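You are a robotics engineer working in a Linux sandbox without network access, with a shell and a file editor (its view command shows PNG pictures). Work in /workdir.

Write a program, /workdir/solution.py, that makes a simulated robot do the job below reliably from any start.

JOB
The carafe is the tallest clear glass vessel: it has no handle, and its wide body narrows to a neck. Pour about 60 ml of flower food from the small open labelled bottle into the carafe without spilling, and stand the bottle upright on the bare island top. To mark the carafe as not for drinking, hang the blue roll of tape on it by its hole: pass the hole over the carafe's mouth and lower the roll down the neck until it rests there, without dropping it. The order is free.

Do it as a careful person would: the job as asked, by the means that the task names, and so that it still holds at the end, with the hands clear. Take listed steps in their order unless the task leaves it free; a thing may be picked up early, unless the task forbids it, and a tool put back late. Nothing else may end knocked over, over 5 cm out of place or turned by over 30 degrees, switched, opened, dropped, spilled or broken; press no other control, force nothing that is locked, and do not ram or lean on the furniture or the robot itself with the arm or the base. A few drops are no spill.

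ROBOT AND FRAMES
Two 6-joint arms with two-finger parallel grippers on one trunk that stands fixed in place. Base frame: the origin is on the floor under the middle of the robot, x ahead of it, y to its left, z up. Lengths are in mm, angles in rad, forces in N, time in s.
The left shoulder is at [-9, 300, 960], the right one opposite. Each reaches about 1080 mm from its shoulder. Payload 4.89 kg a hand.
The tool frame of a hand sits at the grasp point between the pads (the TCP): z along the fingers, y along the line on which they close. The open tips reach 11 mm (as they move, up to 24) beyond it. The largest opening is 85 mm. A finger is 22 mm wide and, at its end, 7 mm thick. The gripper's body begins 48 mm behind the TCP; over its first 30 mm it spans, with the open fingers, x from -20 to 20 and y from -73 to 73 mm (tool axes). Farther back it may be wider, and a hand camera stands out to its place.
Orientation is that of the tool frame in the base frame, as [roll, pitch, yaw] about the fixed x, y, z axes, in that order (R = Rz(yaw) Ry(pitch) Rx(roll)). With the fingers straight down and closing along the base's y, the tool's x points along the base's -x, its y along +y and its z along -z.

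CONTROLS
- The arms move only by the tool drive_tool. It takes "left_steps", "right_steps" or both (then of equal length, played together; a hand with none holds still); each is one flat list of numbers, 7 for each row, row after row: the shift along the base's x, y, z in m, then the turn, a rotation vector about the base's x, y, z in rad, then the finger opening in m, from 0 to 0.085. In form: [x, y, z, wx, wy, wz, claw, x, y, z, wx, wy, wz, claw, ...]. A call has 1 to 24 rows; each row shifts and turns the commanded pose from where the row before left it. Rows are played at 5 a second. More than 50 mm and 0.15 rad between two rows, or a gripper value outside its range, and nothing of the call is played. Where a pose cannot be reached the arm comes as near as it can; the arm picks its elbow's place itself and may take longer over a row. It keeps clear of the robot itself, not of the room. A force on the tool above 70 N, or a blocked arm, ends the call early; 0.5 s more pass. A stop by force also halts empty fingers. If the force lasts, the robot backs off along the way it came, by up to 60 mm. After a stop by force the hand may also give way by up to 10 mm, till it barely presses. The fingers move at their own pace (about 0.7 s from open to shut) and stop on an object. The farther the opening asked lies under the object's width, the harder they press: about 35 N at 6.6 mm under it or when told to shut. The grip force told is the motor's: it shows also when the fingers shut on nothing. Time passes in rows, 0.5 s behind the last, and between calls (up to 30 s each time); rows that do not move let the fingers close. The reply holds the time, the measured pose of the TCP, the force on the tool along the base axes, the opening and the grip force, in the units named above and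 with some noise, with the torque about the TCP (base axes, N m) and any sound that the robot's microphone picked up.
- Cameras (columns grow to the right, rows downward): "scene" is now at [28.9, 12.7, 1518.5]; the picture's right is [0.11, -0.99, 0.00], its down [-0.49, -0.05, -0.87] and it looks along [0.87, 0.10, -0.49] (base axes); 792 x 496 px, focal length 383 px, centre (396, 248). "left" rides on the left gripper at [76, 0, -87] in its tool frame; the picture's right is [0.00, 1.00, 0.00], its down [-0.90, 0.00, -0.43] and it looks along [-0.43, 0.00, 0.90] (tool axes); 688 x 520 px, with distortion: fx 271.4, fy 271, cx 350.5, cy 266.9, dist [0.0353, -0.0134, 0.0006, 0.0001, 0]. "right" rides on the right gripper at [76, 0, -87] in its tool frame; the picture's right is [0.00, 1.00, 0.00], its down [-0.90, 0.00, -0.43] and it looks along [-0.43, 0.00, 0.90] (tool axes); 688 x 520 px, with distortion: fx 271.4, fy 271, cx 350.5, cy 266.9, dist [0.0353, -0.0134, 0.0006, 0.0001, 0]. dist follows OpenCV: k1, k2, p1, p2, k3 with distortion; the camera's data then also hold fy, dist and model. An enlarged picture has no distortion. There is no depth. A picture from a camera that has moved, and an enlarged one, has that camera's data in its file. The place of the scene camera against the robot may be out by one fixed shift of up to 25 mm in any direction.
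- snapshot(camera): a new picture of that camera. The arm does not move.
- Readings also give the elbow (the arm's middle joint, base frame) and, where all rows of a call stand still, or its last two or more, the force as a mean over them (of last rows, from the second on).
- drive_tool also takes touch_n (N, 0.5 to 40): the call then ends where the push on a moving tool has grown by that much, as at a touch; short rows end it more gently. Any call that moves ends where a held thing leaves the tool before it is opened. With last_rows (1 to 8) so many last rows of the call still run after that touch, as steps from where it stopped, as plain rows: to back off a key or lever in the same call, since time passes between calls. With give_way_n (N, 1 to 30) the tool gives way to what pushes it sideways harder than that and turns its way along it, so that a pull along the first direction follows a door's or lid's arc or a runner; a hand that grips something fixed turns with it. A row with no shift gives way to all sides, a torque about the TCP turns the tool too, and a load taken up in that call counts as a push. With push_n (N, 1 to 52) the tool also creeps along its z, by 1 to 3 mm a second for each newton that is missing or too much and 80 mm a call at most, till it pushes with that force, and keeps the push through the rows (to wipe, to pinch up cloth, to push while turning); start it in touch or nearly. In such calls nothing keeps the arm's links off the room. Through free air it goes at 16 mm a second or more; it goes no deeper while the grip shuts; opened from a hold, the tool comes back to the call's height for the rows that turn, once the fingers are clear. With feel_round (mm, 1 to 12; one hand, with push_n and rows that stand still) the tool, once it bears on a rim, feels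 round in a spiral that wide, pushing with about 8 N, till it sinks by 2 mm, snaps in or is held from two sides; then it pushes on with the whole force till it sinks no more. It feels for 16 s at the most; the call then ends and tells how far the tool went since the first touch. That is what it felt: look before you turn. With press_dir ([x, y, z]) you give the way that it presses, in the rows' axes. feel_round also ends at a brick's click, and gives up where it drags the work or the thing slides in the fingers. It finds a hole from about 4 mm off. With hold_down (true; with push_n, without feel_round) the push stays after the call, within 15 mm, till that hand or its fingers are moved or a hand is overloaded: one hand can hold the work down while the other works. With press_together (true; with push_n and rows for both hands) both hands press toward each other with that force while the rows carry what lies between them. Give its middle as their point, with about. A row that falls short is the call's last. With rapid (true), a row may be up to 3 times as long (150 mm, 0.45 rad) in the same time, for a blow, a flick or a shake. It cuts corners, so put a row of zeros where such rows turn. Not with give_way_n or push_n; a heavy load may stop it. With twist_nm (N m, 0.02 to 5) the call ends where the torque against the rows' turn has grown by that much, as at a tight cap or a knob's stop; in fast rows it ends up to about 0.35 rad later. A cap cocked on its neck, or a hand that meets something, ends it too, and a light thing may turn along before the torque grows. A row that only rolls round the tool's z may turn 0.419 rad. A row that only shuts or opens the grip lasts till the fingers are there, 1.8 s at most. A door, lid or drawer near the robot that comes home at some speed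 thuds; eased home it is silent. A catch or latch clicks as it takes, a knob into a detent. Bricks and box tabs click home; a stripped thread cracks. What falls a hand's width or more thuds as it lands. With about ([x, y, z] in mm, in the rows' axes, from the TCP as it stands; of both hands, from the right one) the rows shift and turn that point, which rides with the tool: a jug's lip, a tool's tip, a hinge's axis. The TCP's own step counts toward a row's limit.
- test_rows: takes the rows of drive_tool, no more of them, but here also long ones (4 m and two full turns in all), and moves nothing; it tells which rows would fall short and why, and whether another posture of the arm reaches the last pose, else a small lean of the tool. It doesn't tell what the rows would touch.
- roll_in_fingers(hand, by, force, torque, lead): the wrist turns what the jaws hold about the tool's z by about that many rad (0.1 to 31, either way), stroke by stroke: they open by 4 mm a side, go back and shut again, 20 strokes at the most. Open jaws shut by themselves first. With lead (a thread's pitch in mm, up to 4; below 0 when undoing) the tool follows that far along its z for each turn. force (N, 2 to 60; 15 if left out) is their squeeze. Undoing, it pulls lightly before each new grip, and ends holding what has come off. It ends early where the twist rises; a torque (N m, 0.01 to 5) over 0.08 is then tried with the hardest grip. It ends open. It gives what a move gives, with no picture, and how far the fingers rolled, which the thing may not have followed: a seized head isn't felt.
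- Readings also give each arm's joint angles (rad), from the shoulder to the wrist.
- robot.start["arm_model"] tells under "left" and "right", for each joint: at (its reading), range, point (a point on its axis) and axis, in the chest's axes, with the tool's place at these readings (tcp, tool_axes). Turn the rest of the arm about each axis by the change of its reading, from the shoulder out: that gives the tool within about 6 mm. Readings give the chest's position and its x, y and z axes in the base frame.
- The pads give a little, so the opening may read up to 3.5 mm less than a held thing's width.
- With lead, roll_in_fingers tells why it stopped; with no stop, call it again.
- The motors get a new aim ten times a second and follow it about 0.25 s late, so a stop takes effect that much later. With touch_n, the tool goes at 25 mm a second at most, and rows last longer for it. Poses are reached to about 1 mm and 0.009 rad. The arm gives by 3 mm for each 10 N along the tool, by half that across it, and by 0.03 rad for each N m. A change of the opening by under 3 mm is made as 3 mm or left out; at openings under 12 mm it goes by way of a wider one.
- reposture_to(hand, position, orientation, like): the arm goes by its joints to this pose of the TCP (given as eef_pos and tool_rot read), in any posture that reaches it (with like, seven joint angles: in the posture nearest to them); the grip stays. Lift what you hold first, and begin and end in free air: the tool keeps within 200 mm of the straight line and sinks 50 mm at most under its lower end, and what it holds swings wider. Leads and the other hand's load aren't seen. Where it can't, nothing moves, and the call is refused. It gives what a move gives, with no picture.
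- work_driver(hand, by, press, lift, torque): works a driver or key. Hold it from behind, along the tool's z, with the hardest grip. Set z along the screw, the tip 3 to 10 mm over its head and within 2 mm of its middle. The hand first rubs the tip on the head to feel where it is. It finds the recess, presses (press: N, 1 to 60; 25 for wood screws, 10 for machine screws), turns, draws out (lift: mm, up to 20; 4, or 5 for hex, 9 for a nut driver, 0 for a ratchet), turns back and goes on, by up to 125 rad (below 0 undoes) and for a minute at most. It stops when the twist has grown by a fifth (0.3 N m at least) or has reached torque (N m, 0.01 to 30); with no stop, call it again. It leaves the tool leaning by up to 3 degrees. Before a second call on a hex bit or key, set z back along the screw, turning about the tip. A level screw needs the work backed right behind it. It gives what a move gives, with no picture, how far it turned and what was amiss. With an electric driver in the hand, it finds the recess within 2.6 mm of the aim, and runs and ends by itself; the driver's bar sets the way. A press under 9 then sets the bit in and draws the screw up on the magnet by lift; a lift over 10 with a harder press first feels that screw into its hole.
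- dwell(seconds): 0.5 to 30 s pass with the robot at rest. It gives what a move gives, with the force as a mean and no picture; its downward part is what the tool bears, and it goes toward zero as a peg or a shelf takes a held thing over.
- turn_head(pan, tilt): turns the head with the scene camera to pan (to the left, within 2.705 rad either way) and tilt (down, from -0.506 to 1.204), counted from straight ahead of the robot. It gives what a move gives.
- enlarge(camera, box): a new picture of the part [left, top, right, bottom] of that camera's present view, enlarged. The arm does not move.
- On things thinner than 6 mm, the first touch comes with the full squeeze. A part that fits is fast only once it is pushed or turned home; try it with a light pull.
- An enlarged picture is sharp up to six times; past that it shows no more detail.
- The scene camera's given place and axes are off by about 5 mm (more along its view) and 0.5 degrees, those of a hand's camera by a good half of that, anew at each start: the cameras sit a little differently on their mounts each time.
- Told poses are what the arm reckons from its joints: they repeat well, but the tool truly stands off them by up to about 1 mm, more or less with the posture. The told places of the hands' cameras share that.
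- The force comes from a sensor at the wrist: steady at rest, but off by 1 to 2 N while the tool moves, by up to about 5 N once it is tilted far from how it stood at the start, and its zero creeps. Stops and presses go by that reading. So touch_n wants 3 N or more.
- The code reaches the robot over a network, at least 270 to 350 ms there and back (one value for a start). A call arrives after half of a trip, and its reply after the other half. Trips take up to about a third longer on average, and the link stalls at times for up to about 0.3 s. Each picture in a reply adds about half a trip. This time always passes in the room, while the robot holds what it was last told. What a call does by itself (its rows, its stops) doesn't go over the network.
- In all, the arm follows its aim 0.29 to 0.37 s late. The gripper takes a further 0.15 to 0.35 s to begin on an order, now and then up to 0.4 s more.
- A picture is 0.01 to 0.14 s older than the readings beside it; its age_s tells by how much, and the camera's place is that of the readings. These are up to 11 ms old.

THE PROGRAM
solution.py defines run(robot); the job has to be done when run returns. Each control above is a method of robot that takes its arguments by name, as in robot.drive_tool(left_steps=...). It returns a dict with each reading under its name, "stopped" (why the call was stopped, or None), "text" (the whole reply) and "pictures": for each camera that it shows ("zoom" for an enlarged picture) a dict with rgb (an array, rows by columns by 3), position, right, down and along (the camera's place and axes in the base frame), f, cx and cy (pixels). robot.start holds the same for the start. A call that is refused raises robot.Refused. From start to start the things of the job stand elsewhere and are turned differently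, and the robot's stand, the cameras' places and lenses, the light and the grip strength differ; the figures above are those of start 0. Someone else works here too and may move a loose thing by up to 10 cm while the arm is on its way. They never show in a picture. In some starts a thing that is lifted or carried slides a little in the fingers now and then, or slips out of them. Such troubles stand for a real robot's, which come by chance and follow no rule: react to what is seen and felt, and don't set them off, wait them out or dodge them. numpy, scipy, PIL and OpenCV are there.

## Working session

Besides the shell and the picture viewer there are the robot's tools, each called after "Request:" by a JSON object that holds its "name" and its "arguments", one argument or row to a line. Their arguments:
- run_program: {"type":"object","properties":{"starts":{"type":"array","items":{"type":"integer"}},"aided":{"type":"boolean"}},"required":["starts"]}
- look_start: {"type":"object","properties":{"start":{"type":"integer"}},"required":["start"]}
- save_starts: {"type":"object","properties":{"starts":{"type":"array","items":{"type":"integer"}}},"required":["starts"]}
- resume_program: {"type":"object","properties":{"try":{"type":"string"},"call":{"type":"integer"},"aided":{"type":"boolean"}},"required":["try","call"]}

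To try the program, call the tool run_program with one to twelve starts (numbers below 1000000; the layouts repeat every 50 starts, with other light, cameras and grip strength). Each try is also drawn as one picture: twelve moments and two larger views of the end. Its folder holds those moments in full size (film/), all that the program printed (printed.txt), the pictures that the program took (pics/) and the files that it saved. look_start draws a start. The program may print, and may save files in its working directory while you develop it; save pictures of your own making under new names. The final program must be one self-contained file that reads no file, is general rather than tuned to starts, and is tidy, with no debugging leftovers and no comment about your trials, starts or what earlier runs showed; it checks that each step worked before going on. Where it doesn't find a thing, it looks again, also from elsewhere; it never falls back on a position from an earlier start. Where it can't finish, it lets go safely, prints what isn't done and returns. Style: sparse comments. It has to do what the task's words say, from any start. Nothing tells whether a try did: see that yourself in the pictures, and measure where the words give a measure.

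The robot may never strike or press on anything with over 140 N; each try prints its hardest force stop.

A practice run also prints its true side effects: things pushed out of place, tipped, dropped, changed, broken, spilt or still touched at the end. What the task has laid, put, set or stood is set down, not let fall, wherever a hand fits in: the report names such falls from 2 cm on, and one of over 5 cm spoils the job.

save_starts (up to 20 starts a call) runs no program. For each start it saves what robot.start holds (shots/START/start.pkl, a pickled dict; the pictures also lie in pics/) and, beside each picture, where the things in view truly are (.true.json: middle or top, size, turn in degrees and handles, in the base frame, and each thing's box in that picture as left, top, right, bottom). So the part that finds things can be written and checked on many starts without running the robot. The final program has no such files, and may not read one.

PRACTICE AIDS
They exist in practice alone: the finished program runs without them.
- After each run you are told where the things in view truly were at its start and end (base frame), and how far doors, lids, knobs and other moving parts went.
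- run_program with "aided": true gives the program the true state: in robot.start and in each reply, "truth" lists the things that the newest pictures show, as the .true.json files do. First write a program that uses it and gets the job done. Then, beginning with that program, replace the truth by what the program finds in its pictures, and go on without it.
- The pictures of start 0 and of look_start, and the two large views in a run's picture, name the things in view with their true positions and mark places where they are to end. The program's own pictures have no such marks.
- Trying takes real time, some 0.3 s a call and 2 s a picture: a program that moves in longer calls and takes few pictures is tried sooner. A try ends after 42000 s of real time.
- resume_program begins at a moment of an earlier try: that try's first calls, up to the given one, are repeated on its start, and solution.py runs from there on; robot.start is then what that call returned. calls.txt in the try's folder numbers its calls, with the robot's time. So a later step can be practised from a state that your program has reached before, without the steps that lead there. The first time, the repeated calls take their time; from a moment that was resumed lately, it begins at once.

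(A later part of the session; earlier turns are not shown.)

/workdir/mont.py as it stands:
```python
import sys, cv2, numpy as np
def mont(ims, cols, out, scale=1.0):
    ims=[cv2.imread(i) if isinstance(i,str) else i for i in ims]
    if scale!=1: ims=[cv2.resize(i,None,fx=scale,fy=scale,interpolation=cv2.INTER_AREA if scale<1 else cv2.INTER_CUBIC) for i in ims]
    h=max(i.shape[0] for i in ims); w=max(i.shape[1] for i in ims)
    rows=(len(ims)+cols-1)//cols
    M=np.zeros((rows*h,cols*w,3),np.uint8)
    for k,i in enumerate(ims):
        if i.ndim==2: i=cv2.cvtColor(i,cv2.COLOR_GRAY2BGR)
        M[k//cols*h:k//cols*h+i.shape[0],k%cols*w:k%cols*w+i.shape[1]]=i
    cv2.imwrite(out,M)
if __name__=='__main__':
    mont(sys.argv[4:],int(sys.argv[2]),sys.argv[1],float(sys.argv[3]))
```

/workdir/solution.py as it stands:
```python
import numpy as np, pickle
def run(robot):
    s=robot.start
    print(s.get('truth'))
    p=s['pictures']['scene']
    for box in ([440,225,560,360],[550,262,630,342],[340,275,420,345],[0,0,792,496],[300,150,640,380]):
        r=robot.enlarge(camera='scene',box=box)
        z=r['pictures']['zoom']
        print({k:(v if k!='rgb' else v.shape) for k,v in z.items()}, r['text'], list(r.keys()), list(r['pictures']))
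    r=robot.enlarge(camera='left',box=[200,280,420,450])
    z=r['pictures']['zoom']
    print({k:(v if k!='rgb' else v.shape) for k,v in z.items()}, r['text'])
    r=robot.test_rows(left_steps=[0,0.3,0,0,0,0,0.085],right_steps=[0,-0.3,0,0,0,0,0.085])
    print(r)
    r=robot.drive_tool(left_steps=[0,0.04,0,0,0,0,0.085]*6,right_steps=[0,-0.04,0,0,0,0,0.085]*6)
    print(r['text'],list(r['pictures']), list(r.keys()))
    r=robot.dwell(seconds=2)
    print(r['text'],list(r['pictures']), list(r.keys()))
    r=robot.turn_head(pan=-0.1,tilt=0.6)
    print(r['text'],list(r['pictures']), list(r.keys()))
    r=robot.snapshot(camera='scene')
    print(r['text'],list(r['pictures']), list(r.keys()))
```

View /workdir/v/a.png

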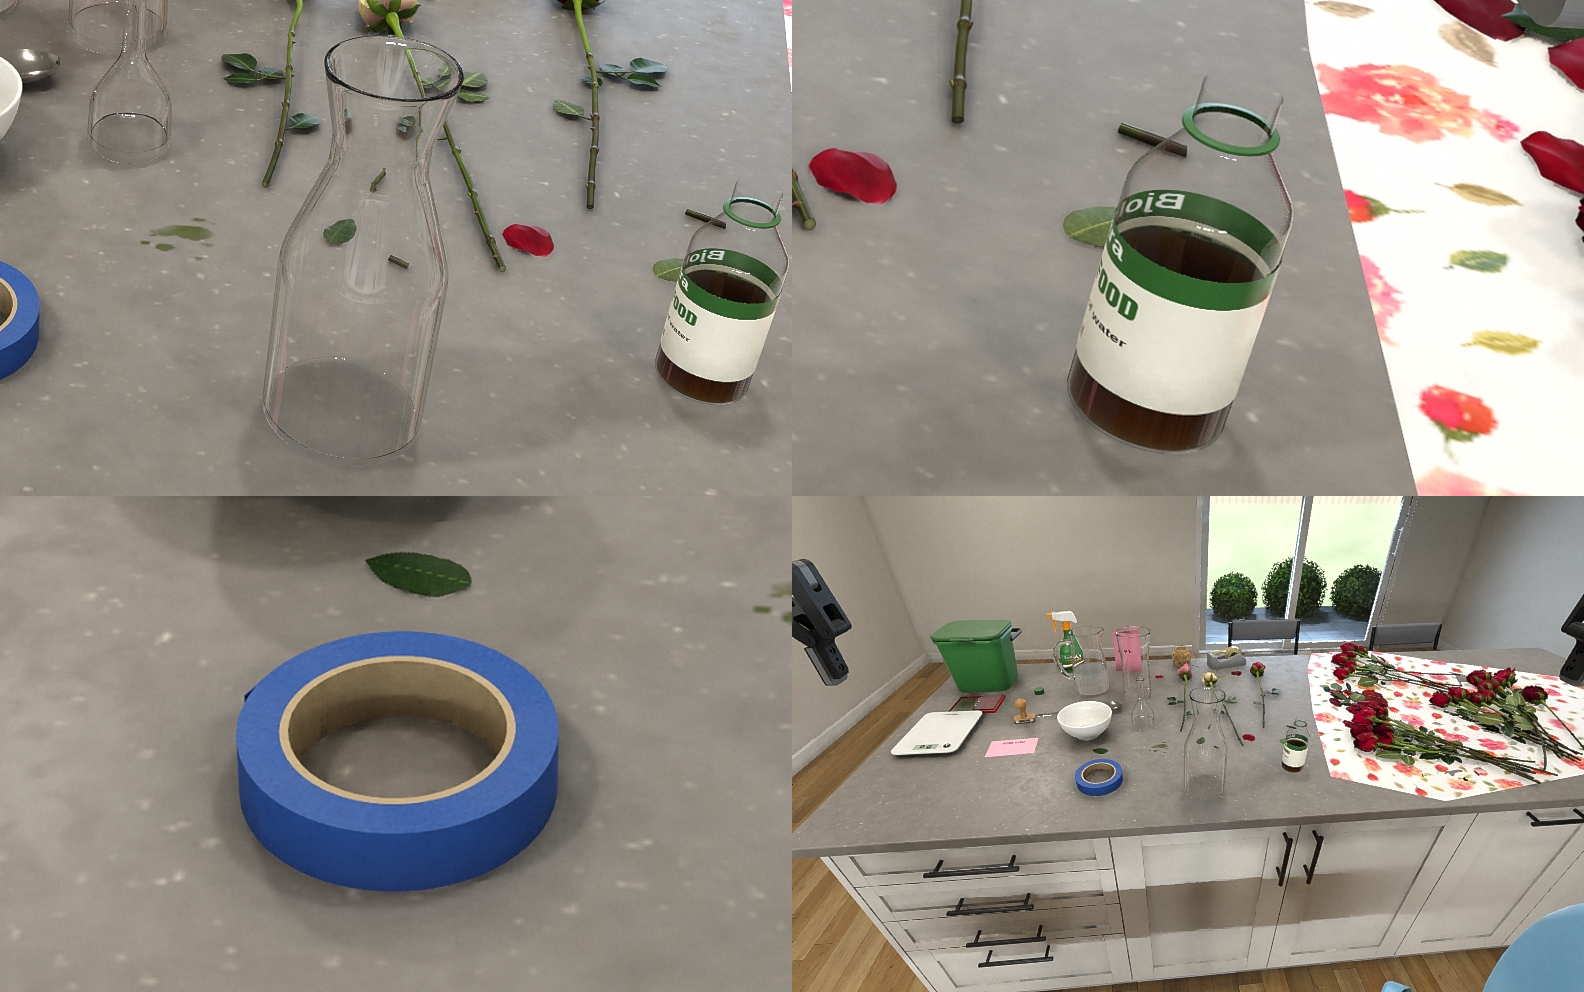

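View /workdir/runs/003_start0/film.png

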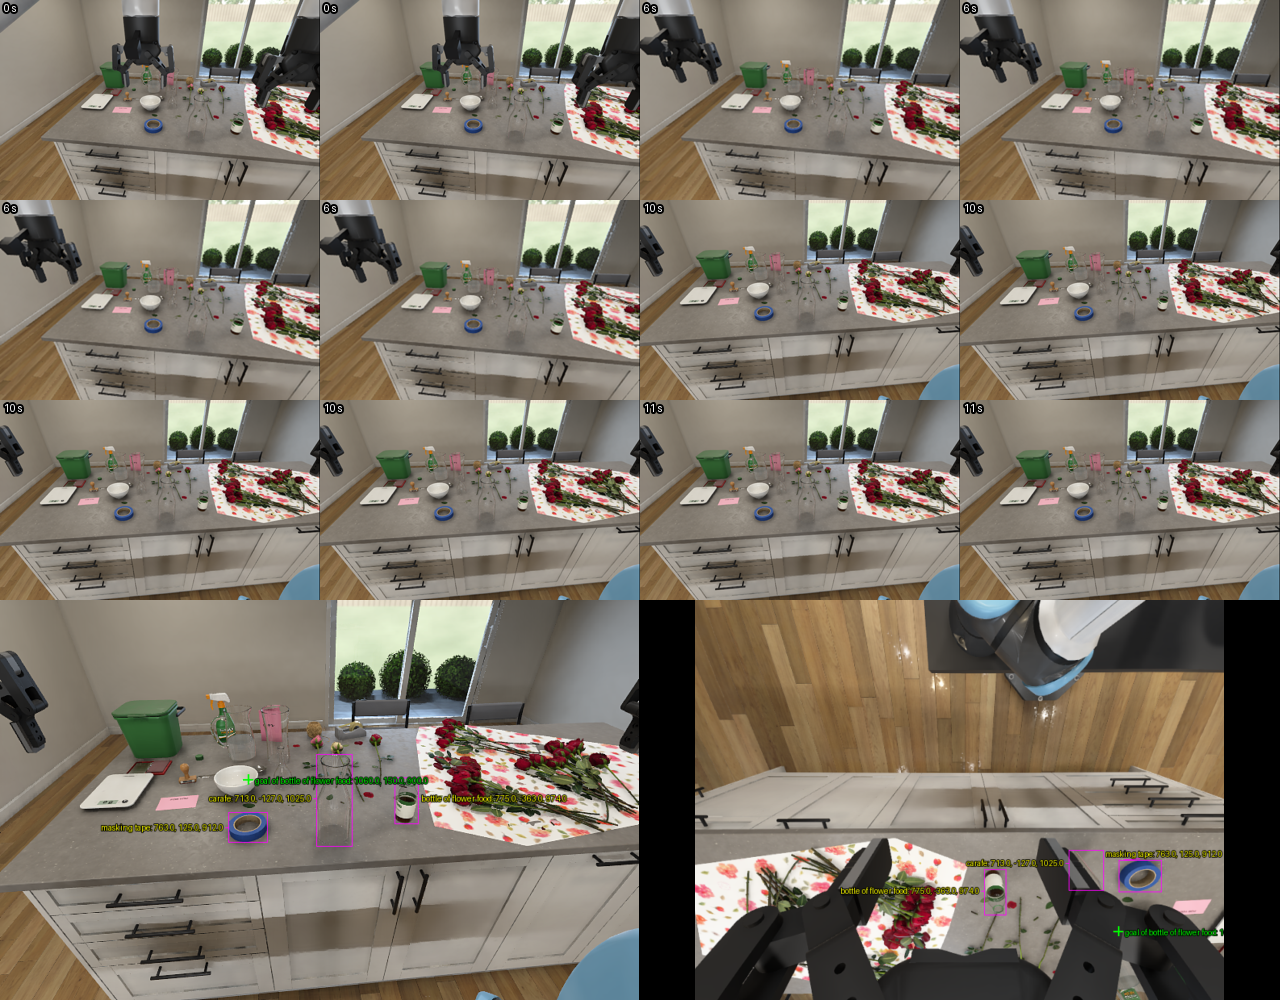

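```bash
cd /workdir; mkdir -p dev; cat > dev/base.py <<'E'
import numpy as np, cv2, pickle
from scipy.spatial.transform import Rotation
UP = np.array([0., 0., 1.])
def unit(v):
    v=np.asarray(v,float); return v/np.linalg.norm(v)
def rot(v): return Rotation.from_rotvec(v).as_matrix()
def rotvec(R): return Rotation.from_matrix(R).as_rotvec()
def level(a): return np.array([np.cos(a),np.sin(a),0.])
def tool(heading,pitch,roll=0.):
    """heading, pitch below level; roll 0: camera under/near side"""
    z=level(heading)*np.cos(pitch)-UP*np.sin(pitch)
    y=level(heading+np.pi/2)
    R=np.column_stack([np.cross(y,z),y,z])
    return R@rot([0,0,roll])
CAM=np.array([76.,0,-87])
def ik(side,p,R,flip=1):
    s=-1 if side=='left' else 1
    z=R[:,2]; w=p-242.1*z-np.array([60,-s*420,960.])
    h=np.hypot(w[0],w[1])
    if h<140: return None
    phi=np.arctan2(w[1],w[0])-np.arcsin(s*134/h)
    u=level(phi); n=level(phi+np.pi/2)
    c6=np.clip(s*n@z,-1,1); s6=flip*max(np.sqrt(1-c6*c6),1e-6)
    l=np.cross((z-s*n*c6)/s6,n)
    a=np.arctan2(-l[2],l@u)
    r,hh=w@u-100*np.cos(a),w[2]+100*np.sin(a)
    c4=(r*r+hh*hh-425**2-392**2)/(2*425*392)
    if abs(c4)>1: return None
    q4=np.arccos(c4); q2=np.arctan2(r,hh)-np.arctan2(392*np.sin(q4),425+392*c4)
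    q5=(q2+q4-a+1.335)%(2*np.pi)-1.335
    q7=s*np.arctan2(np.cross(-l,R[:,0])@z,-l@R[:,0])
    return np.array([s*phi,q2,0,q4,q5,np.arctan2(s6,c6),q7])
class Bot:
    def __init__(s,robot):
        s.r=robot; s.st=dict(robot.start); s.claw={h:robot.start[h+'_grip_width'] if robot.start[h+'_grip_width']<84 else 85. for h in('left','right')}; s.n=0
    def upd(s,r):
        s.st.update(r); return r
    def pose(s,h):
        return np.array(s.st[h+'_eef_pos'],float),Rotation.from_euler('xyz',s.st[h+'_tool_rot']).as_matrix()
    def truth(s,n):
        return [t for t in s.st['truth'] if t['name'].startswith(n)][0]
    def follow(s,h,poses,**kw):
        p0,R0=s.pose(h); rows=[]
        for p,R in poses:
            rows.append(list((p-p0)/1000)+list(rotvec(R@R0.T))+[max(s.claw[h],0)/1000]); p0,R0=p,R
        for i in range(0,len(rows),24):
            r=s.upd(s.r.drive_tool(**{h+'_steps':[float(x) for row in rows[i:i+24] for x in row]},**kw))
            if r['stopped']: print('STOPPED',r['stopped']); break
        return r
    def move(s,h,p=None,R=None,step=35,turn=0.12,**kw):
        p0,R0=s.pose(h); p=p0 if p is None else np.array(p,float); R=R0 if R is None else R
        w=rotvec(R@R0.T); n=int(max(np.linalg.norm(p-p0)/step,np.linalg.norm(w)/turn))+1
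        r=s.follow(h,[(p0+(p-p0)*k/n,rot(w*k/n)@R0) for k in range(1,n+1)]+[(p,R)],**kw)
        p1,R1=s.pose(h)
        print(h,'->',p.round(1),'err',(p1-p).round(1),np.linalg.norm(rotvec(R1@R.T)).round(3),'F',r[h+'_contact_force'],'q',r[h+'_joint angles'],'w',r[h+'_grip_width'])
        return r
    def grip(s,h,w):
        s.claw[h]=w; r=s.follow(h,[s.pose(h)]*6); print(h,'grip',w,r[h+'_grip_width'],r[h+'_finger_force'],r[h+'_contact_force']); return r
    def repost(s,h,p,R,flip=1):
        q=ik(h,np.array(p,float),R,flip); print('like',q)
        r=s.upd(s.r.reposture_to(hand=h,position=[float(x) for x in p],orientation=[float(x) for x in Rotation.from_matrix(R).as_euler('xyz')],like=[float(x) for x in q]))
        print(h,'repost',r['clock'],r[h+'_eef_pos'],r[h+'_joint angles'],r['stopped']); return r
    def snap(s,c,name=None):
        r=s.upd(s.r.snapshot(camera=c)); P=r['pictures'][c]; s.keep(P,name); return P
    def keep(s,P,name):
        if name: pickle.dump((P,{k:v for k,v in s.st.items() if k!='pictures'}),open(name+'.pkl','wb')); cv2.imwrite('my_'+name+'.png',P['rgb'][...,::-1])
    def zoom(s,c,box,name=None):
        r=s.upd(s.r.enlarge(camera=c,box=[int(x) for x in box])); P=r['pictures']['zoom']; s.keep(P,name); return P
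def proj(P,X):
    d=np.asarray(X,float)-P['position']; z=d@P['along']; x=d@P['right']/z; y=d@P['down']/z
    if 'dist' in P:
        k1,k2,p1,p2,k3=P['dist']; r2=x*x+y*y; g=1+k1*r2+k2*r2*r2
        x,y=x*g+2*p1*x*y+p2*(r2+2*x*x),y*g+p1*(r2+2*y*y)+2*p2*x*y
    return np.stack([P['cx']+P['f']*x,P['cy']+P.get('fy',P['f'])*y],-1)
def boxof(P,c,r,h):
    X=np.array([[c[0]+a*r,c[1]+b*r,z] for a in(-1,1) for b in(-1,1) for z in h]); u=proj(P,X); H,W=P['rgb'].shape[:2]
    return [max(u[:,0].min(),0),max(u[:,1].min(),0),min(u[:,0].max(),W),min(u[:,1].max(),H)]
E
cat > dev/e1.py <<'E'
def run(robot):
    b=Bot(robot)
    for h in('left','right'): print(ik(h,*b.pose(h)),b.st[h+'_joint angles'])
    C=np.array(b.truth('carafe')['centre']);B=np.array(b.truth('bottle')['centre']);T=np.array(b.truth('masking')['centre'])
    b.move('left',[380,330,1360])
    # side views with the right camera, camera below, tool pitched 25.5 -> level view
    R=tool(0.3,np.radians(25.5))
    def cam(h,pos,R): b.move(h,np.array(pos)-R@CAM,R)
    b.move('right',[450,-250,1250],R)
    for k,z in enumerate((1150,1080,1000)):
        cam('right',[C[0]-280*np.cos(.3),C[1]-280*np.sin(.3),z],R)
        P=b.snap('right',f'car{k}'); b.zoom('right',boxof(P,C,50,[[1080,1160],[1020,1120],[890,1020]][k]),f'carz{k}')
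    R=tool(0.,np.radians(25.5))
    for k,z in enumerate((1030,960)):
        cam('right',[B[0]-230,B[1],z],R)
        P=b.snap('right',f'bot{k}'); b.zoom('right',boxof(P,B,32,[[970,1055],[895,990]][k]),f'botz{k}')
    # look at the right hand from the left camera
    b.move('right',[480,-200,1200],tool(0,0.3))
    R=tool(-np.pi/2+.5,np.radians(25.5))
    b.move('left',[400,150,1230],R)
    b.snap('left','hand0'); b.snap('scene','hand1')
    b.move('left',[380,330,1360],tool(0,np.pi/2))
    # view from above
    R=tool(0.3,np.radians(80))
    b.move('right',[500,-200,1350],R)
    cam('right',[C[0]-100,C[1]-20,1400],R)
    P=b.snap('right','top0'); b.zoom('right',boxof(P,C,60,[1150]),'topz0')
    cam('right',[C[0]-30,C[1]-10,1400],tool(0.3,np.radians(95)))
    P=b.snap('right','top1'); b.zoom('right',boxof(P,C,60,[1150]),'topz1')
E
cat dev/base.py dev/e1.py > solution.py
```

```text
(no output)
```

Request:
{"name": "run_program", "arguments": {
  "starts": [0],
  "aided": true
}}

```text
start 0: the program ran to its end; ended at 43 s after 29 calls; force stops 0; side effects: none; picture: runs/004_start0/film.png
truly, at the start (base frame, mm): bottle of flower food middle [775.0, -363.0, 974.0], turned 138.0 degrees; carafe middle [713.0, -127.0, 1025.0], turned -1.0 degrees; island top top [1060.0, 150.0, 900.0], turned -90.0 degrees; masking tape middle [763.0, 125.0, 912.0], turned 167.0 degrees
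truly, at the end (base frame, mm): bottle of flower food middle [775.0, -363.0, 974.0], turned 138.0 degrees; carafe middle [713.0, -127.0, 1025.0], turned -1.0 degrees; island top top [1060.0, 150.0, 900.0], turned -90.0 degrees; masking tape middle [763.0, 125.0, 912.0], turned 167.0 degrees
[0.52233659 0.04774553 0.         0.93206694 0.97951649 1.57130978
 0.52292932] [0.522, 0.047, 0.0, 0.932, 0.979, 1.571, 0.522]
[ 0.22921419 -0.28089272  0.          1.20843494  0.92887716  1.56947175
  0.22862163] [0.229, -0.281, 0.0, 1.21, 0.93, 1.569, 0.23]
left -> [ 380.  330. 1360.] err [-0.4 -0.1 -0.2] 0.002 F [0.2, -0.7, 0.1] q [-0.141, -0.267, 0.0, 1.204, 0.937, 1.569, -0.141] w 85.1
right -> [ 450. -250. 1250.] err [ 0.   0.  -0.1] 0.003 F [-2.3, 0.8, -0.2] q [-0.164, -0.71, 0.0, 2.325, 2.697, 1.157, -0.211] w 85.1
right -> [ 551.8 -176.9 1181.1] err [ 0.  -0.3 -0.3] 0.002 F [-2.4, 1.3, -0.2] q [0.152, -0.199, 0.0, 2.251, 3.176, 1.438, -0.063] w 85.1
right -> [ 551.8 -176.9 1111.1] err [0.1 0.5 0.1] 0.006 F [-2.1, 1.5, 0.3] q [0.147, -0.073, 0.0, 2.367, 3.416, 1.428, -0.068] w 85.1
right -> [ 551.8 -176.9 1031.1] err [-0.2 -0.4  0.5] 0.007 F [-2.1, 1.2, -0.2] q [0.15, 0.134, 0.0, 2.454, 3.702, 1.438, -0.063] w 85.1
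right -> [ 656.2 -363.  1061.1] err [-0.   0.1 -0.7] 0.002 F [-1.8, 1.7, -0.5] q [-0.208, 0.159, 0.0, 2.302, 3.576, 1.382, -0.093] w 85.1
right -> [ 656.2 -363.   991.1] err [-0.2  0.4  0.3] 0.005 F [-1.7, 1.9, -0.7] q [-0.208, 0.353, 0.0, 2.349, 3.826, 1.382, -0.091] w 85.1
right -> [ 480. -200. 1200.] err [-0.1  0.1  1. ] 0.002 F [-2.7, 1.8, -1.1] q [0.384, -0.278, 0.0, 2.356, 3.327, 1.939, 0.12] w 85.1
left -> [ 400.  150. 1230.] err [1.4 1.  0.2] 0.002 F [6.7, -0.2, 1.7] q [-0.255, -0.691, 0.0, 2.258, 2.037, 0.503, -1.044] w 85.1
left -> [ 380.  330. 1360.] err [-0.1  0.3  0. ] 0.006 F [-0.3, 0.1, -0.5] q [-0.141, -0.267, 0.0, 1.204, 0.937, 1.571, -0.147] w 85.1
right -> [ 500. -200. 1350.] err [ 0.1  0.4 -0.4] 0.008 F [-0.8, 0.4, -0.5] q [0.173, -0.031, 0.0, 1.107, 1.248, 1.541, -0.129] w 85.1
right -> [ 698.9 -120.4 1327.5] err [-0.  -0.3 -0.7] 0.005 F [-0.5, 0.1, 0.2] q [0.243, 0.599, 0.0, 0.323, 1.094, 1.559, -0.054] w 85.1
right -> [ 748.1 -116.9 1306.7] err [-42.6  -4.   15.3] 0.225 F [-1.1, 0.3, 0.4] q [0.241, 0.726, 0.0, 0.084, 0.948, 1.562, -0.056] w 85.1
```

```bash
cd /workdir; ls runs/004_start0; D=runs/004_start0; python3 mont.py v/a.png 3 0.8 $D/my_{car0,carz0,carz1,carz2,botz0,botz1}.png; python3 mont.py v/b.png 2 1 $D/my_{hand0,hand1,top0,topz0}.png
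```

```text
bot0.pkl
bot1.pkl
botz0.pkl
botz1.pkl
calls.txt
car0.pkl
car1.pkl
car2.pkl
carz0.pkl
carz1.pkl
carz2.pkl
film
film.png
hand0.pkl
hand1.pkl
my_bot0.png
my_bot1.png
my_botz0.png
my_botz1.png
my_car0.png
my_car1.png
my_car2.png
my_carz0.png
my_carz1.png
my_carz2.png
my_hand0.png
my_hand1.png
my_top0.png
my_top1.png
my_topz0.png
my_topz1.png
pics
printed.txt
solution.py
top0.pkl
top1.pkl
topz0.pkl
topz1.pkl
```

View /workdir/v/a.png

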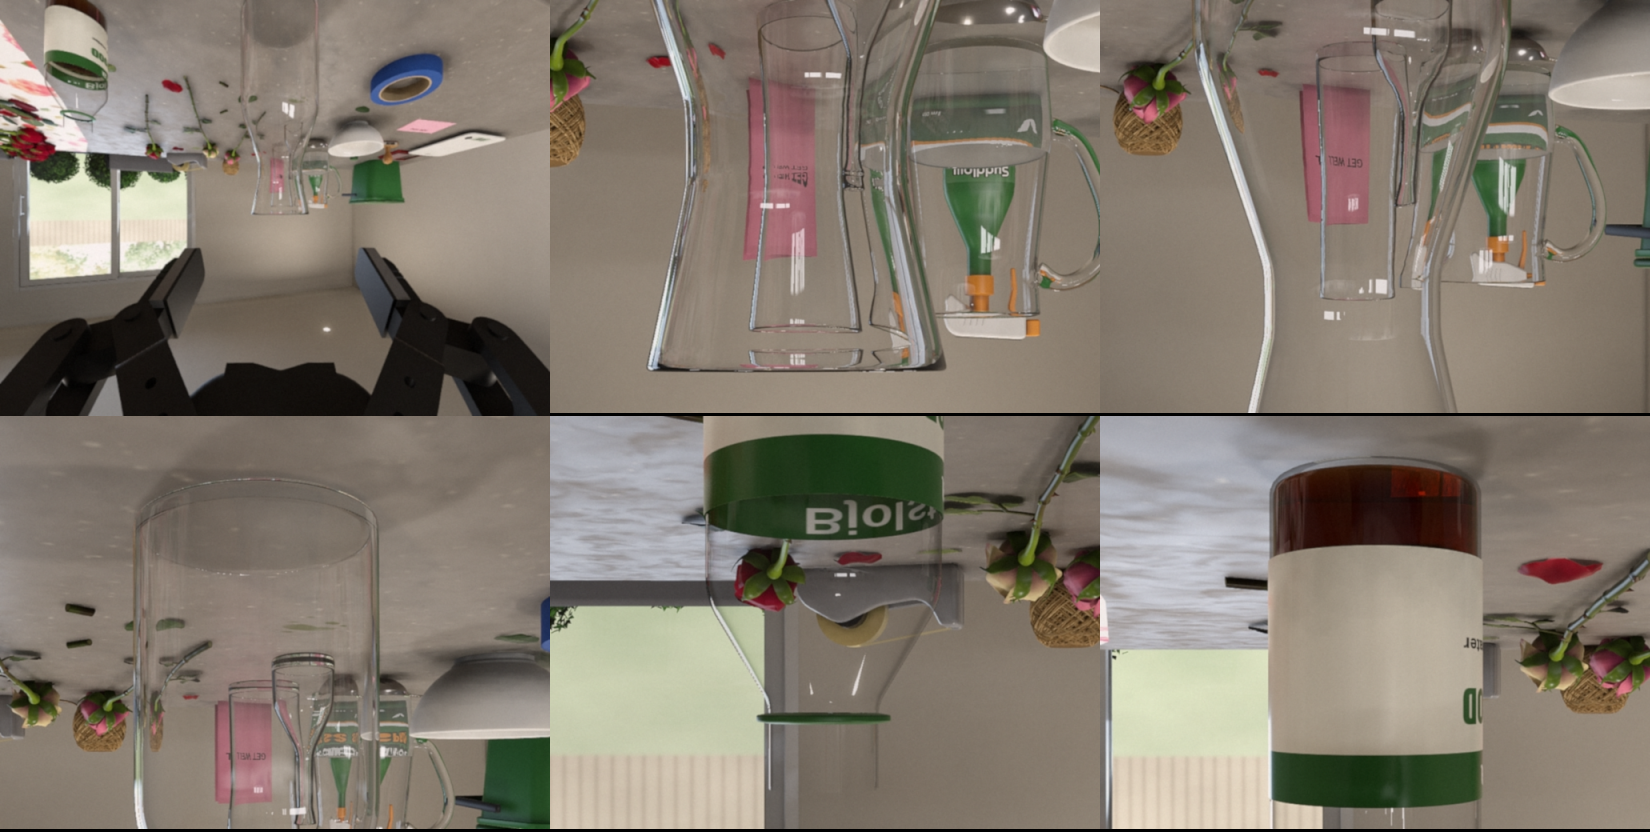

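View /workdir/v/b.png

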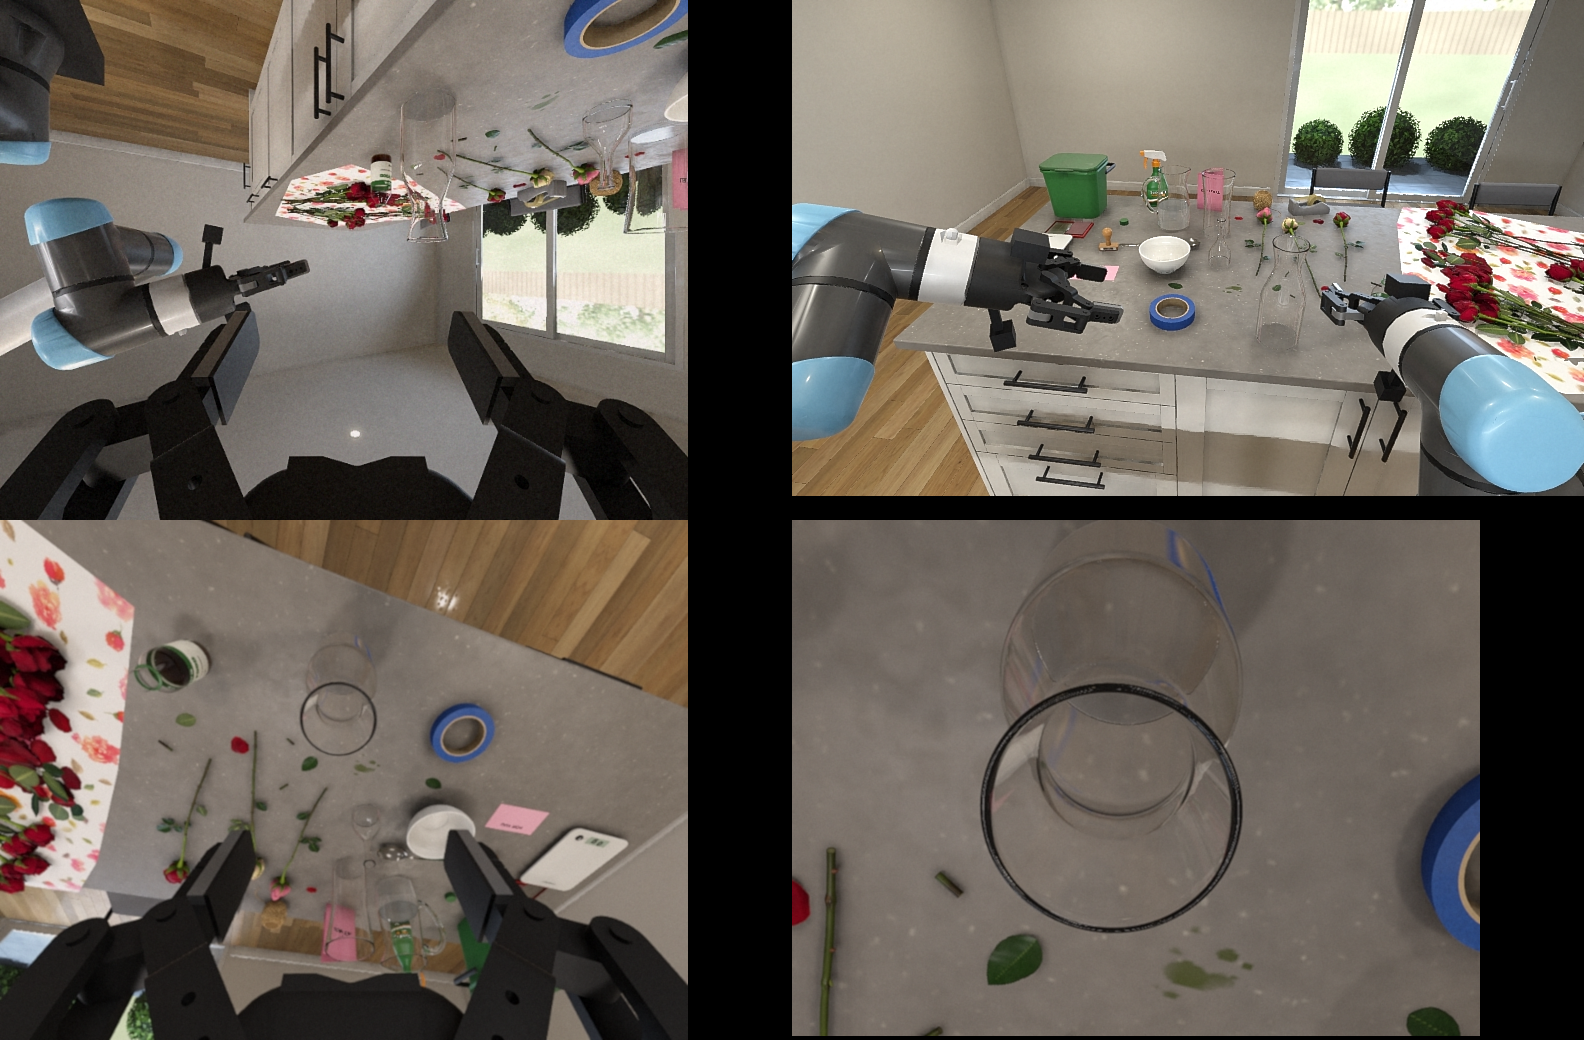

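```bash
cd /workdir; cat > dev/rect.py <<'E'
import sys; sys.path.insert(0,'/workdir'); sys.path.insert(0,'/workdir/dev')
from base import *; from mont import mont
def rectv(P,c,rr,zz,k=6,grid=10):
    d=unit(np.r_[c[:2]-P['position'][:2],0]); e=np.cross(d,UP)
    r=np.arange(-rr*k,rr*k)/k; z=np.arange(zz[1]*k,zz[0]*k,-1)/k
    X=np.r_[c[:2],900]+r[None,:,None]*e+z[:,None,None]*UP
    u=proj(P,X).astype(np.float32)-0.5
    im=cv2.remap(P['rgb'][...,::-1].copy(),u[...,0],u[...,1],cv2.INTER_CUBIC)
    for a in range(-rr//grid*grid,rr,grid):
        for zv in range(zz[0]//grid*grid,zz[1]+1,grid): cv2.circle(im,(int((a+rr)*k),int((zz[1]-zv)*k)),1,(0,255,255),-1)
    for zv in range(zz[0]//grid*grid,zz[1]+1,grid): cv2.putText(im,str(zv),(0,int((zz[1]-zv)*k)+4),0,.4,(0,255,255))
    return im
if __name__=='__main__':
    L=lambda n: pickle.load(open(f'runs/004_start0/{n}.pkl','rb'))[0]
    C=np.array([713,-127.]);B=np.array([775,-363.])
    mont([rectv(L('carz0'),C,55,(170,260)),rectv(L('carz1'),C,55,(120,210)),rectv(L('botz0'),B,55,(70,160)),rectv(L('botz1'),B,55,(-5,95))],2,'v/a.png')
E
python3 dev/rect.py
```

```text
(no output)
```

View /workdir/v/a.png

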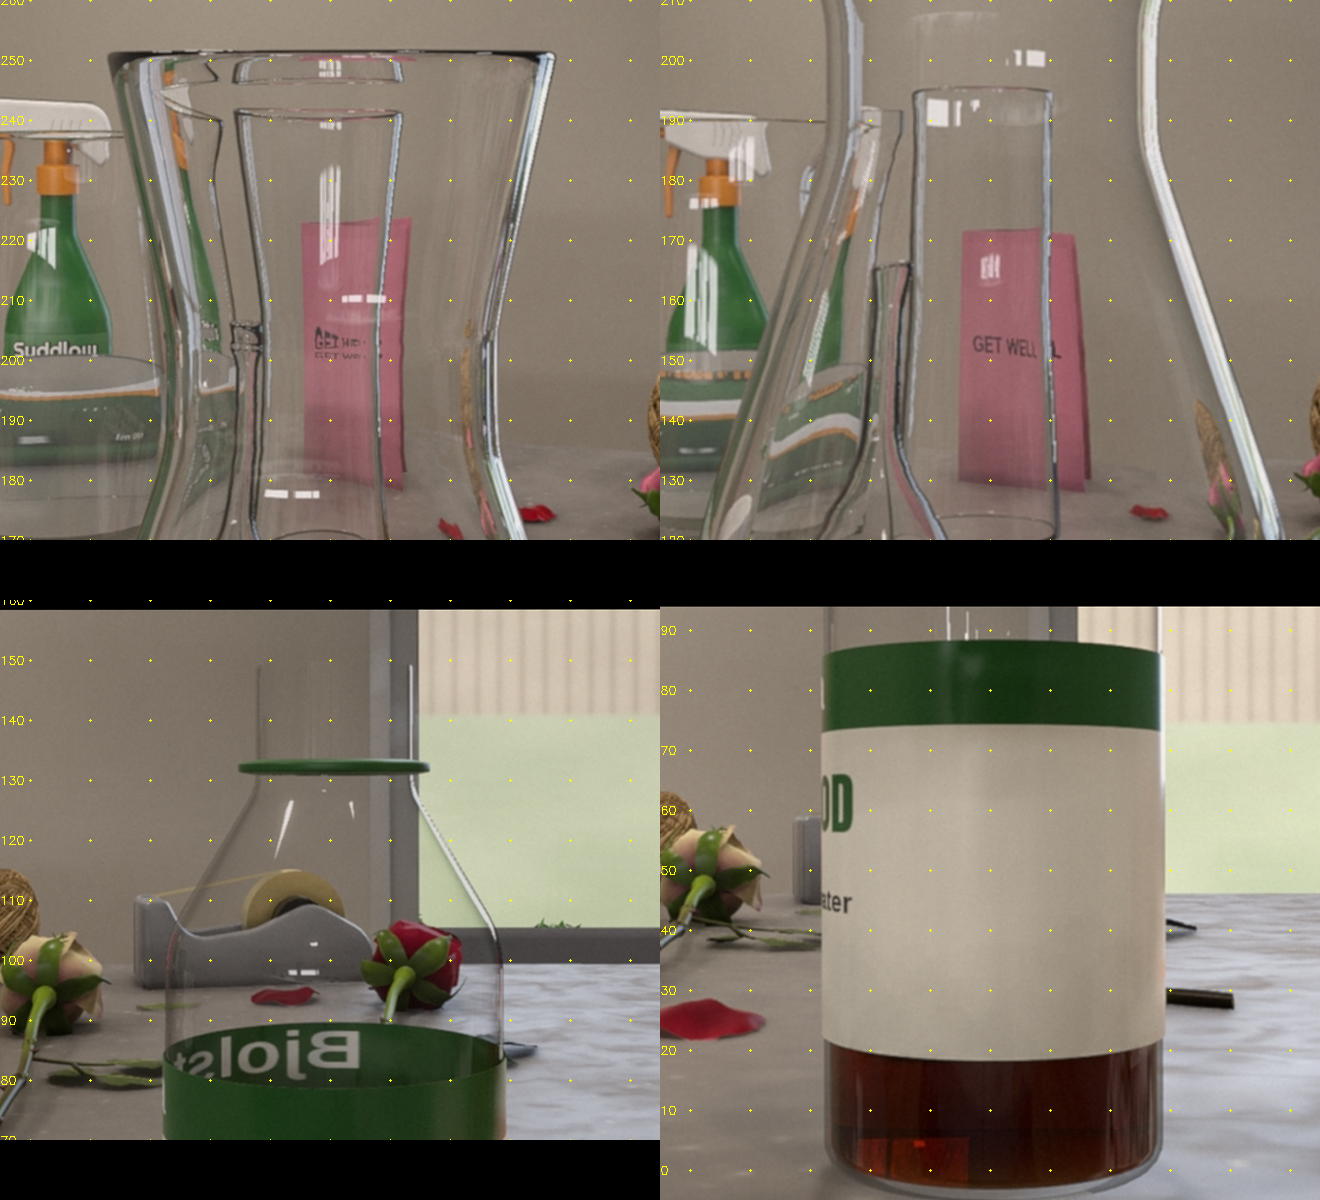

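```bash
cd /workdir; cat > dev/e2.py <<'E'
def run(robot):
    b=Bot(robot)
    C=np.array(b.truth('carafe')['centre']);B=np.array(b.truth('bottle')['centre']);T=np.array(b.truth('masking')['centre'])
    C[2]=B[2]=900
    b.move('left',[380,330,1360])
    def cam(h,pos,R): b.move(h,np.array(pos)-R@CAM,R)
    RL=tool(-0.6,np.radians(35))
    b.move('left',[420,200,1200],RL)
    cam('left',C-230*level(-.6)+[0,0,50],RL)
    R=tool(0.1,np.radians(35)); g=B+[0,0,65]
    b.move('right',[500,-350,1200],R)
    b.move('right',g-110*R[:,2],R); b.snap('right','pre')
    b.move('right',g,R,step=20); b.snap('right','at')
    r=robot.dwell(seconds=2); print('empty',r['right_mean force'],r['right_torque'])
    b.grip('right',0); b.snap('right','held')
    b.move('right',g+[0,0,30],R,step=10); b.snap('right','lift')
    for k in range(4):
        r=robot.dwell(seconds=2); print('lifted',r['clock'],r['right_mean force'],r['right_torque'])
    d=level(0.1+np.pi/2); ax=np.cross(UP,d)
    def pose(th,lip):
        Q=rot(ax*np.radians(th)); return lip-Q@(148*UP+13*d)+Q@(g-B),Q@R
    lip=C+[0,0,278]-10*d
    b.move('right',*pose(0,lip-110*d+[0,0,20]),step=25)
    r=robot.dwell(seconds=2); print('up',r['clock'],r['right_mean force'],r['right_torque'])
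    b.follow('right',[pose(th,lip+(1-th/60)*(-110*d+20*UP)) for th in np.linspace(0,60,20)])
    b.snap('right','p60'); b.snap('scene','s60'); P=b.snap('left','l60'); box=boxof(P,C,52,[900,925])
    S=robot.start['pictures']['scene']
    b.zoom('scene',boxof(S,C+[0,-60,0],120,[1100,1250]),'sz60')
    b.zoom('left',box,'lz60')
    th0=60
    for th in (66,70,72,74,76,78,80,82,84):
        r=b.follow('right',[pose(t,lip) for t in np.linspace(th0,th,5)[1:]]); th0=th
        print(th,r['clock'],r['text'].split('\n')[0:2],[l for l in r['text'].split('\n') if 'sound' in l or 'hear' in l])
        b.zoom('scene',boxof(S,C+[0,-60,0],120,[1100,1250]),f'sz{th}')
        r=b.upd(robot.dwell(seconds=3)); print(th,r['clock'],r['right_mean force'],r['right_torque'],np.degrees(np.arccos((b.pose('right')[1]@R.T)[2,2])))
        b.zoom('left',box,f'lz{th}')
    print(r['text'],r['truth'])
    b.snap('right','p84')
    b.follow('right',[pose(t,lip) for t in np.linspace(th0,60,8)[1:]])
    b.follow('right',[pose(th,lip+(1-th/60)*(-110*d+20*UP)) for th in np.linspace(60,0,20)])
    r=robot.dwell(seconds=2); print('up',r['clock'],r['right_mean force'],r['right_torque'])
    b.zoom('left',box,f'lzend')
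    b.move('right',g+[0,0,30],R,step=25)
    r=robot.dwell(seconds=2); print('lifted',r['clock'],r['right_mean force'],r['right_torque'])
    b.snap('right','lift2')
    b.move('right',g-[0,0,5],R,step=3,touch_n=4)
    b.grip('right',85); b.move('right',g-110*R[:,2],R)
    b.zoom('scene',boxof(S,C,60,[900,950]),f'szend')
    b.snap('right','post')
E
cat dev/base.py dev/e2.py > solution.py
```

```text
(no output)
```

Request:
{"name": "run_program", "arguments": {
  "starts": [0],
  "aided": true
}}

```text
start 0: the program ran to its end; ended at 140 s after 74 calls; force stops 0; side effects: none; picture: runs/005_start0/film.png
truly, at the start (base frame, mm): bottle of flower food middle [775.0, -363.0, 974.0], turned 138.0 degrees; carafe middle [713.0, -127.0, 1025.0], turned -1.0 degrees; island top top [1060.0, 150.0, 900.0], turned -90.0 degrees; masking tape middle [763.0, 125.0, 912.0], turned 167.0 degrees
truly, at the end (base frame, mm): bottle of flower food middle [776.0, -363.0, 974.0], turned 139.0 degrees; carafe middle [713.0, -127.0, 1025.0], turned -1.0 degrees; island top top [1060.0, 150.0, 900.0], turned -90.0 degrees; masking tape middle [763.0, 125.0, 912.0], turned 167.0 degrees; rose leaf middle [895.0, -384.0, 902.0], turned -61.0 degrees; rose petal middle [918.0, -284.0, 903.0], turned 19.0 degrees; stem offcut middle [880.0, -187.0, 903.0], turned 59.0 degrees; stem offcut middle [962.0, -422.0, 903.0], turned -124.0 degrees; rose leaf middle [921.0, -141.0, 901.0], turned -27.0 degrees; short rose middle [818.0, -673.0, 932.0], turned -130.0 degrees; rose middle [770.0, -766.0, 926.0], turned -106.0 degrees; rose leaf middle [890.0, 136.0, 901.0], turned 76.0 degrees; rose middle [791.0, -766.0, 925.0], turned -119.0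 degrees; rose middle [826.0, -781.0, 942.0], turned -130.0 degrees; rose petal middle [962.0, -604.0, 902.0], turned -4.0 degrees; stem offcut middle [994.0, -183.0, 903.0], turned -38.0 degrees
le of flower food', 'centre': [722.0, -211.0, 1182.0], 'size': [56.0, 56.0, 148.0], 'yaw': 180.0, 'tilt': 84, 'foot_top_z': [1135.0, 1229.0]}, {'name': 'carafe', 'centre': [713.0, -127.0, 1025.0], 'size': [98.0, 98.0, 250.0], 'yaw': -1.0, 'tilt': 0, 'foot_top_z': [900.0, 1150.0]}, {'name': 'island top', 'top': [1060.0, 150.0, 900.0], 'size': [1140.0, 880.0], 'yaw': -90.0}, {'name': 'masking tape', 'centre': [763.0, 125.0, 912.0], 'size': [112.0, 112.0, 25.0], 'yaw': 167.0, 'tilt': 0, 'foot_top_z': [900.0, 925.0]}, {'name': 'stem offcut', 'centre': [880.0, -187.0, 903.0], 'size': [18.0, 5.0, 5.0], 'yaw': 59.0, 'tilt': 0, 'foot_top_z': [900.0, 905.0]}, {'name': 'rose leaf', 'centre': [921.0, -141.0, 901.0], 'size': [47.0, 27.0, 4.0], 'yaw': -27.0, 'tilt': 2, 'foot_top_z': [899.0, 904.0]}, {'name': 'rose leaf', 'centre': [890.0, 136.0, 901.0], 'size': [44.0, 25.0, 3.0], 'yaw': 76.0, 'tilt': 1, 'foot_top_z': [900.0, 903.0]}, {'name': 'rose petal', 'centre': [918.0, -284.0, 903.0], 'size': [37.0, 35.0, 8.0], 'yaw': 19.0, 'tilt': 5, 'foot_top_z': [897.0, 909.0]}, {'name': 'rose leaf', 'centre': [895.0, -384.0, 902.0], 'size': [41.0, 24.0, 3.0], 'yaw': -61.0, 'tilt': 1, 'foot_top_z': [900.0, 904.0]}, {'name': 'stem offcut', 'centre': [994.0, -183.0, 903.0], 'size': [24.0, 5.0, 5.0], 'yaw': -38.0, 'tilt': 0, 'foot_top_z': [900.0, 905.0]}, {'name': 'bud vase', 'centre': [1020.0, 20.0, 975.0], 'size': [69.0, 69.0, 150.0], 'yaw': -90.0, 'tilt': 0, 'foot_top_z': [900.0, 1050.0]}, {'name': 'stem offcut', 'centre': [962.0, -422.0, 903.0], 'size': [29.0, 5.0, 5.0], 'yaw': -124.0, 'tilt': 0, 'foot_top_z':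 [900.0, 905.0]}, {'name': 'petal bowl', 'centre': [980.0, 180.0, 934.0], 'size': [150.0, 148.0, 68.0], 'yaw': -90.0, 'tilt': 0, 'foot_top_z': [900.0, 968.0]}]
up 123.8 [-1.98, 1.17, -2.36] [-0.13, -0.1, -0.18]
right -> [ 775. -363.  995.] err [-0.1 -0.3  0.3] 0.003 F [-2.2, 2.1, -1.5] q [-0.192, 0.438, 0.0, 1.97, 3.348, 1.332, -0.171] w 52.7
lifted 129.8 [-2.27, 2.03, -1.61] [-0.2, -0.09, -0.28]
STOPPED stopped in row 13 (right hand): the force on the tool changed by as much as was asked; the commanded pose now lies on the row's line, as far along as the tool got
right -> [ 775. -363.  960.] err [ 0.5 -0.4  5.5] 0.008 F [-1.6, 1.2, -0.2] q [-0.192, 0.501, 0.0, 1.986, 3.433, 1.33, -0.169] w 52.7
right grip 85 85.1 0.1 [-1.9, 1.2, -0.2]
right -> [ 685.3 -372.  1028.1] err [ 0.2  0.2 -0.2] 0.006 F [-0.7, 1.0, -0.7] q [-0.253, 0.201, 0.0, 2.206, 3.342, 1.281, -0.208] w 85.1
```

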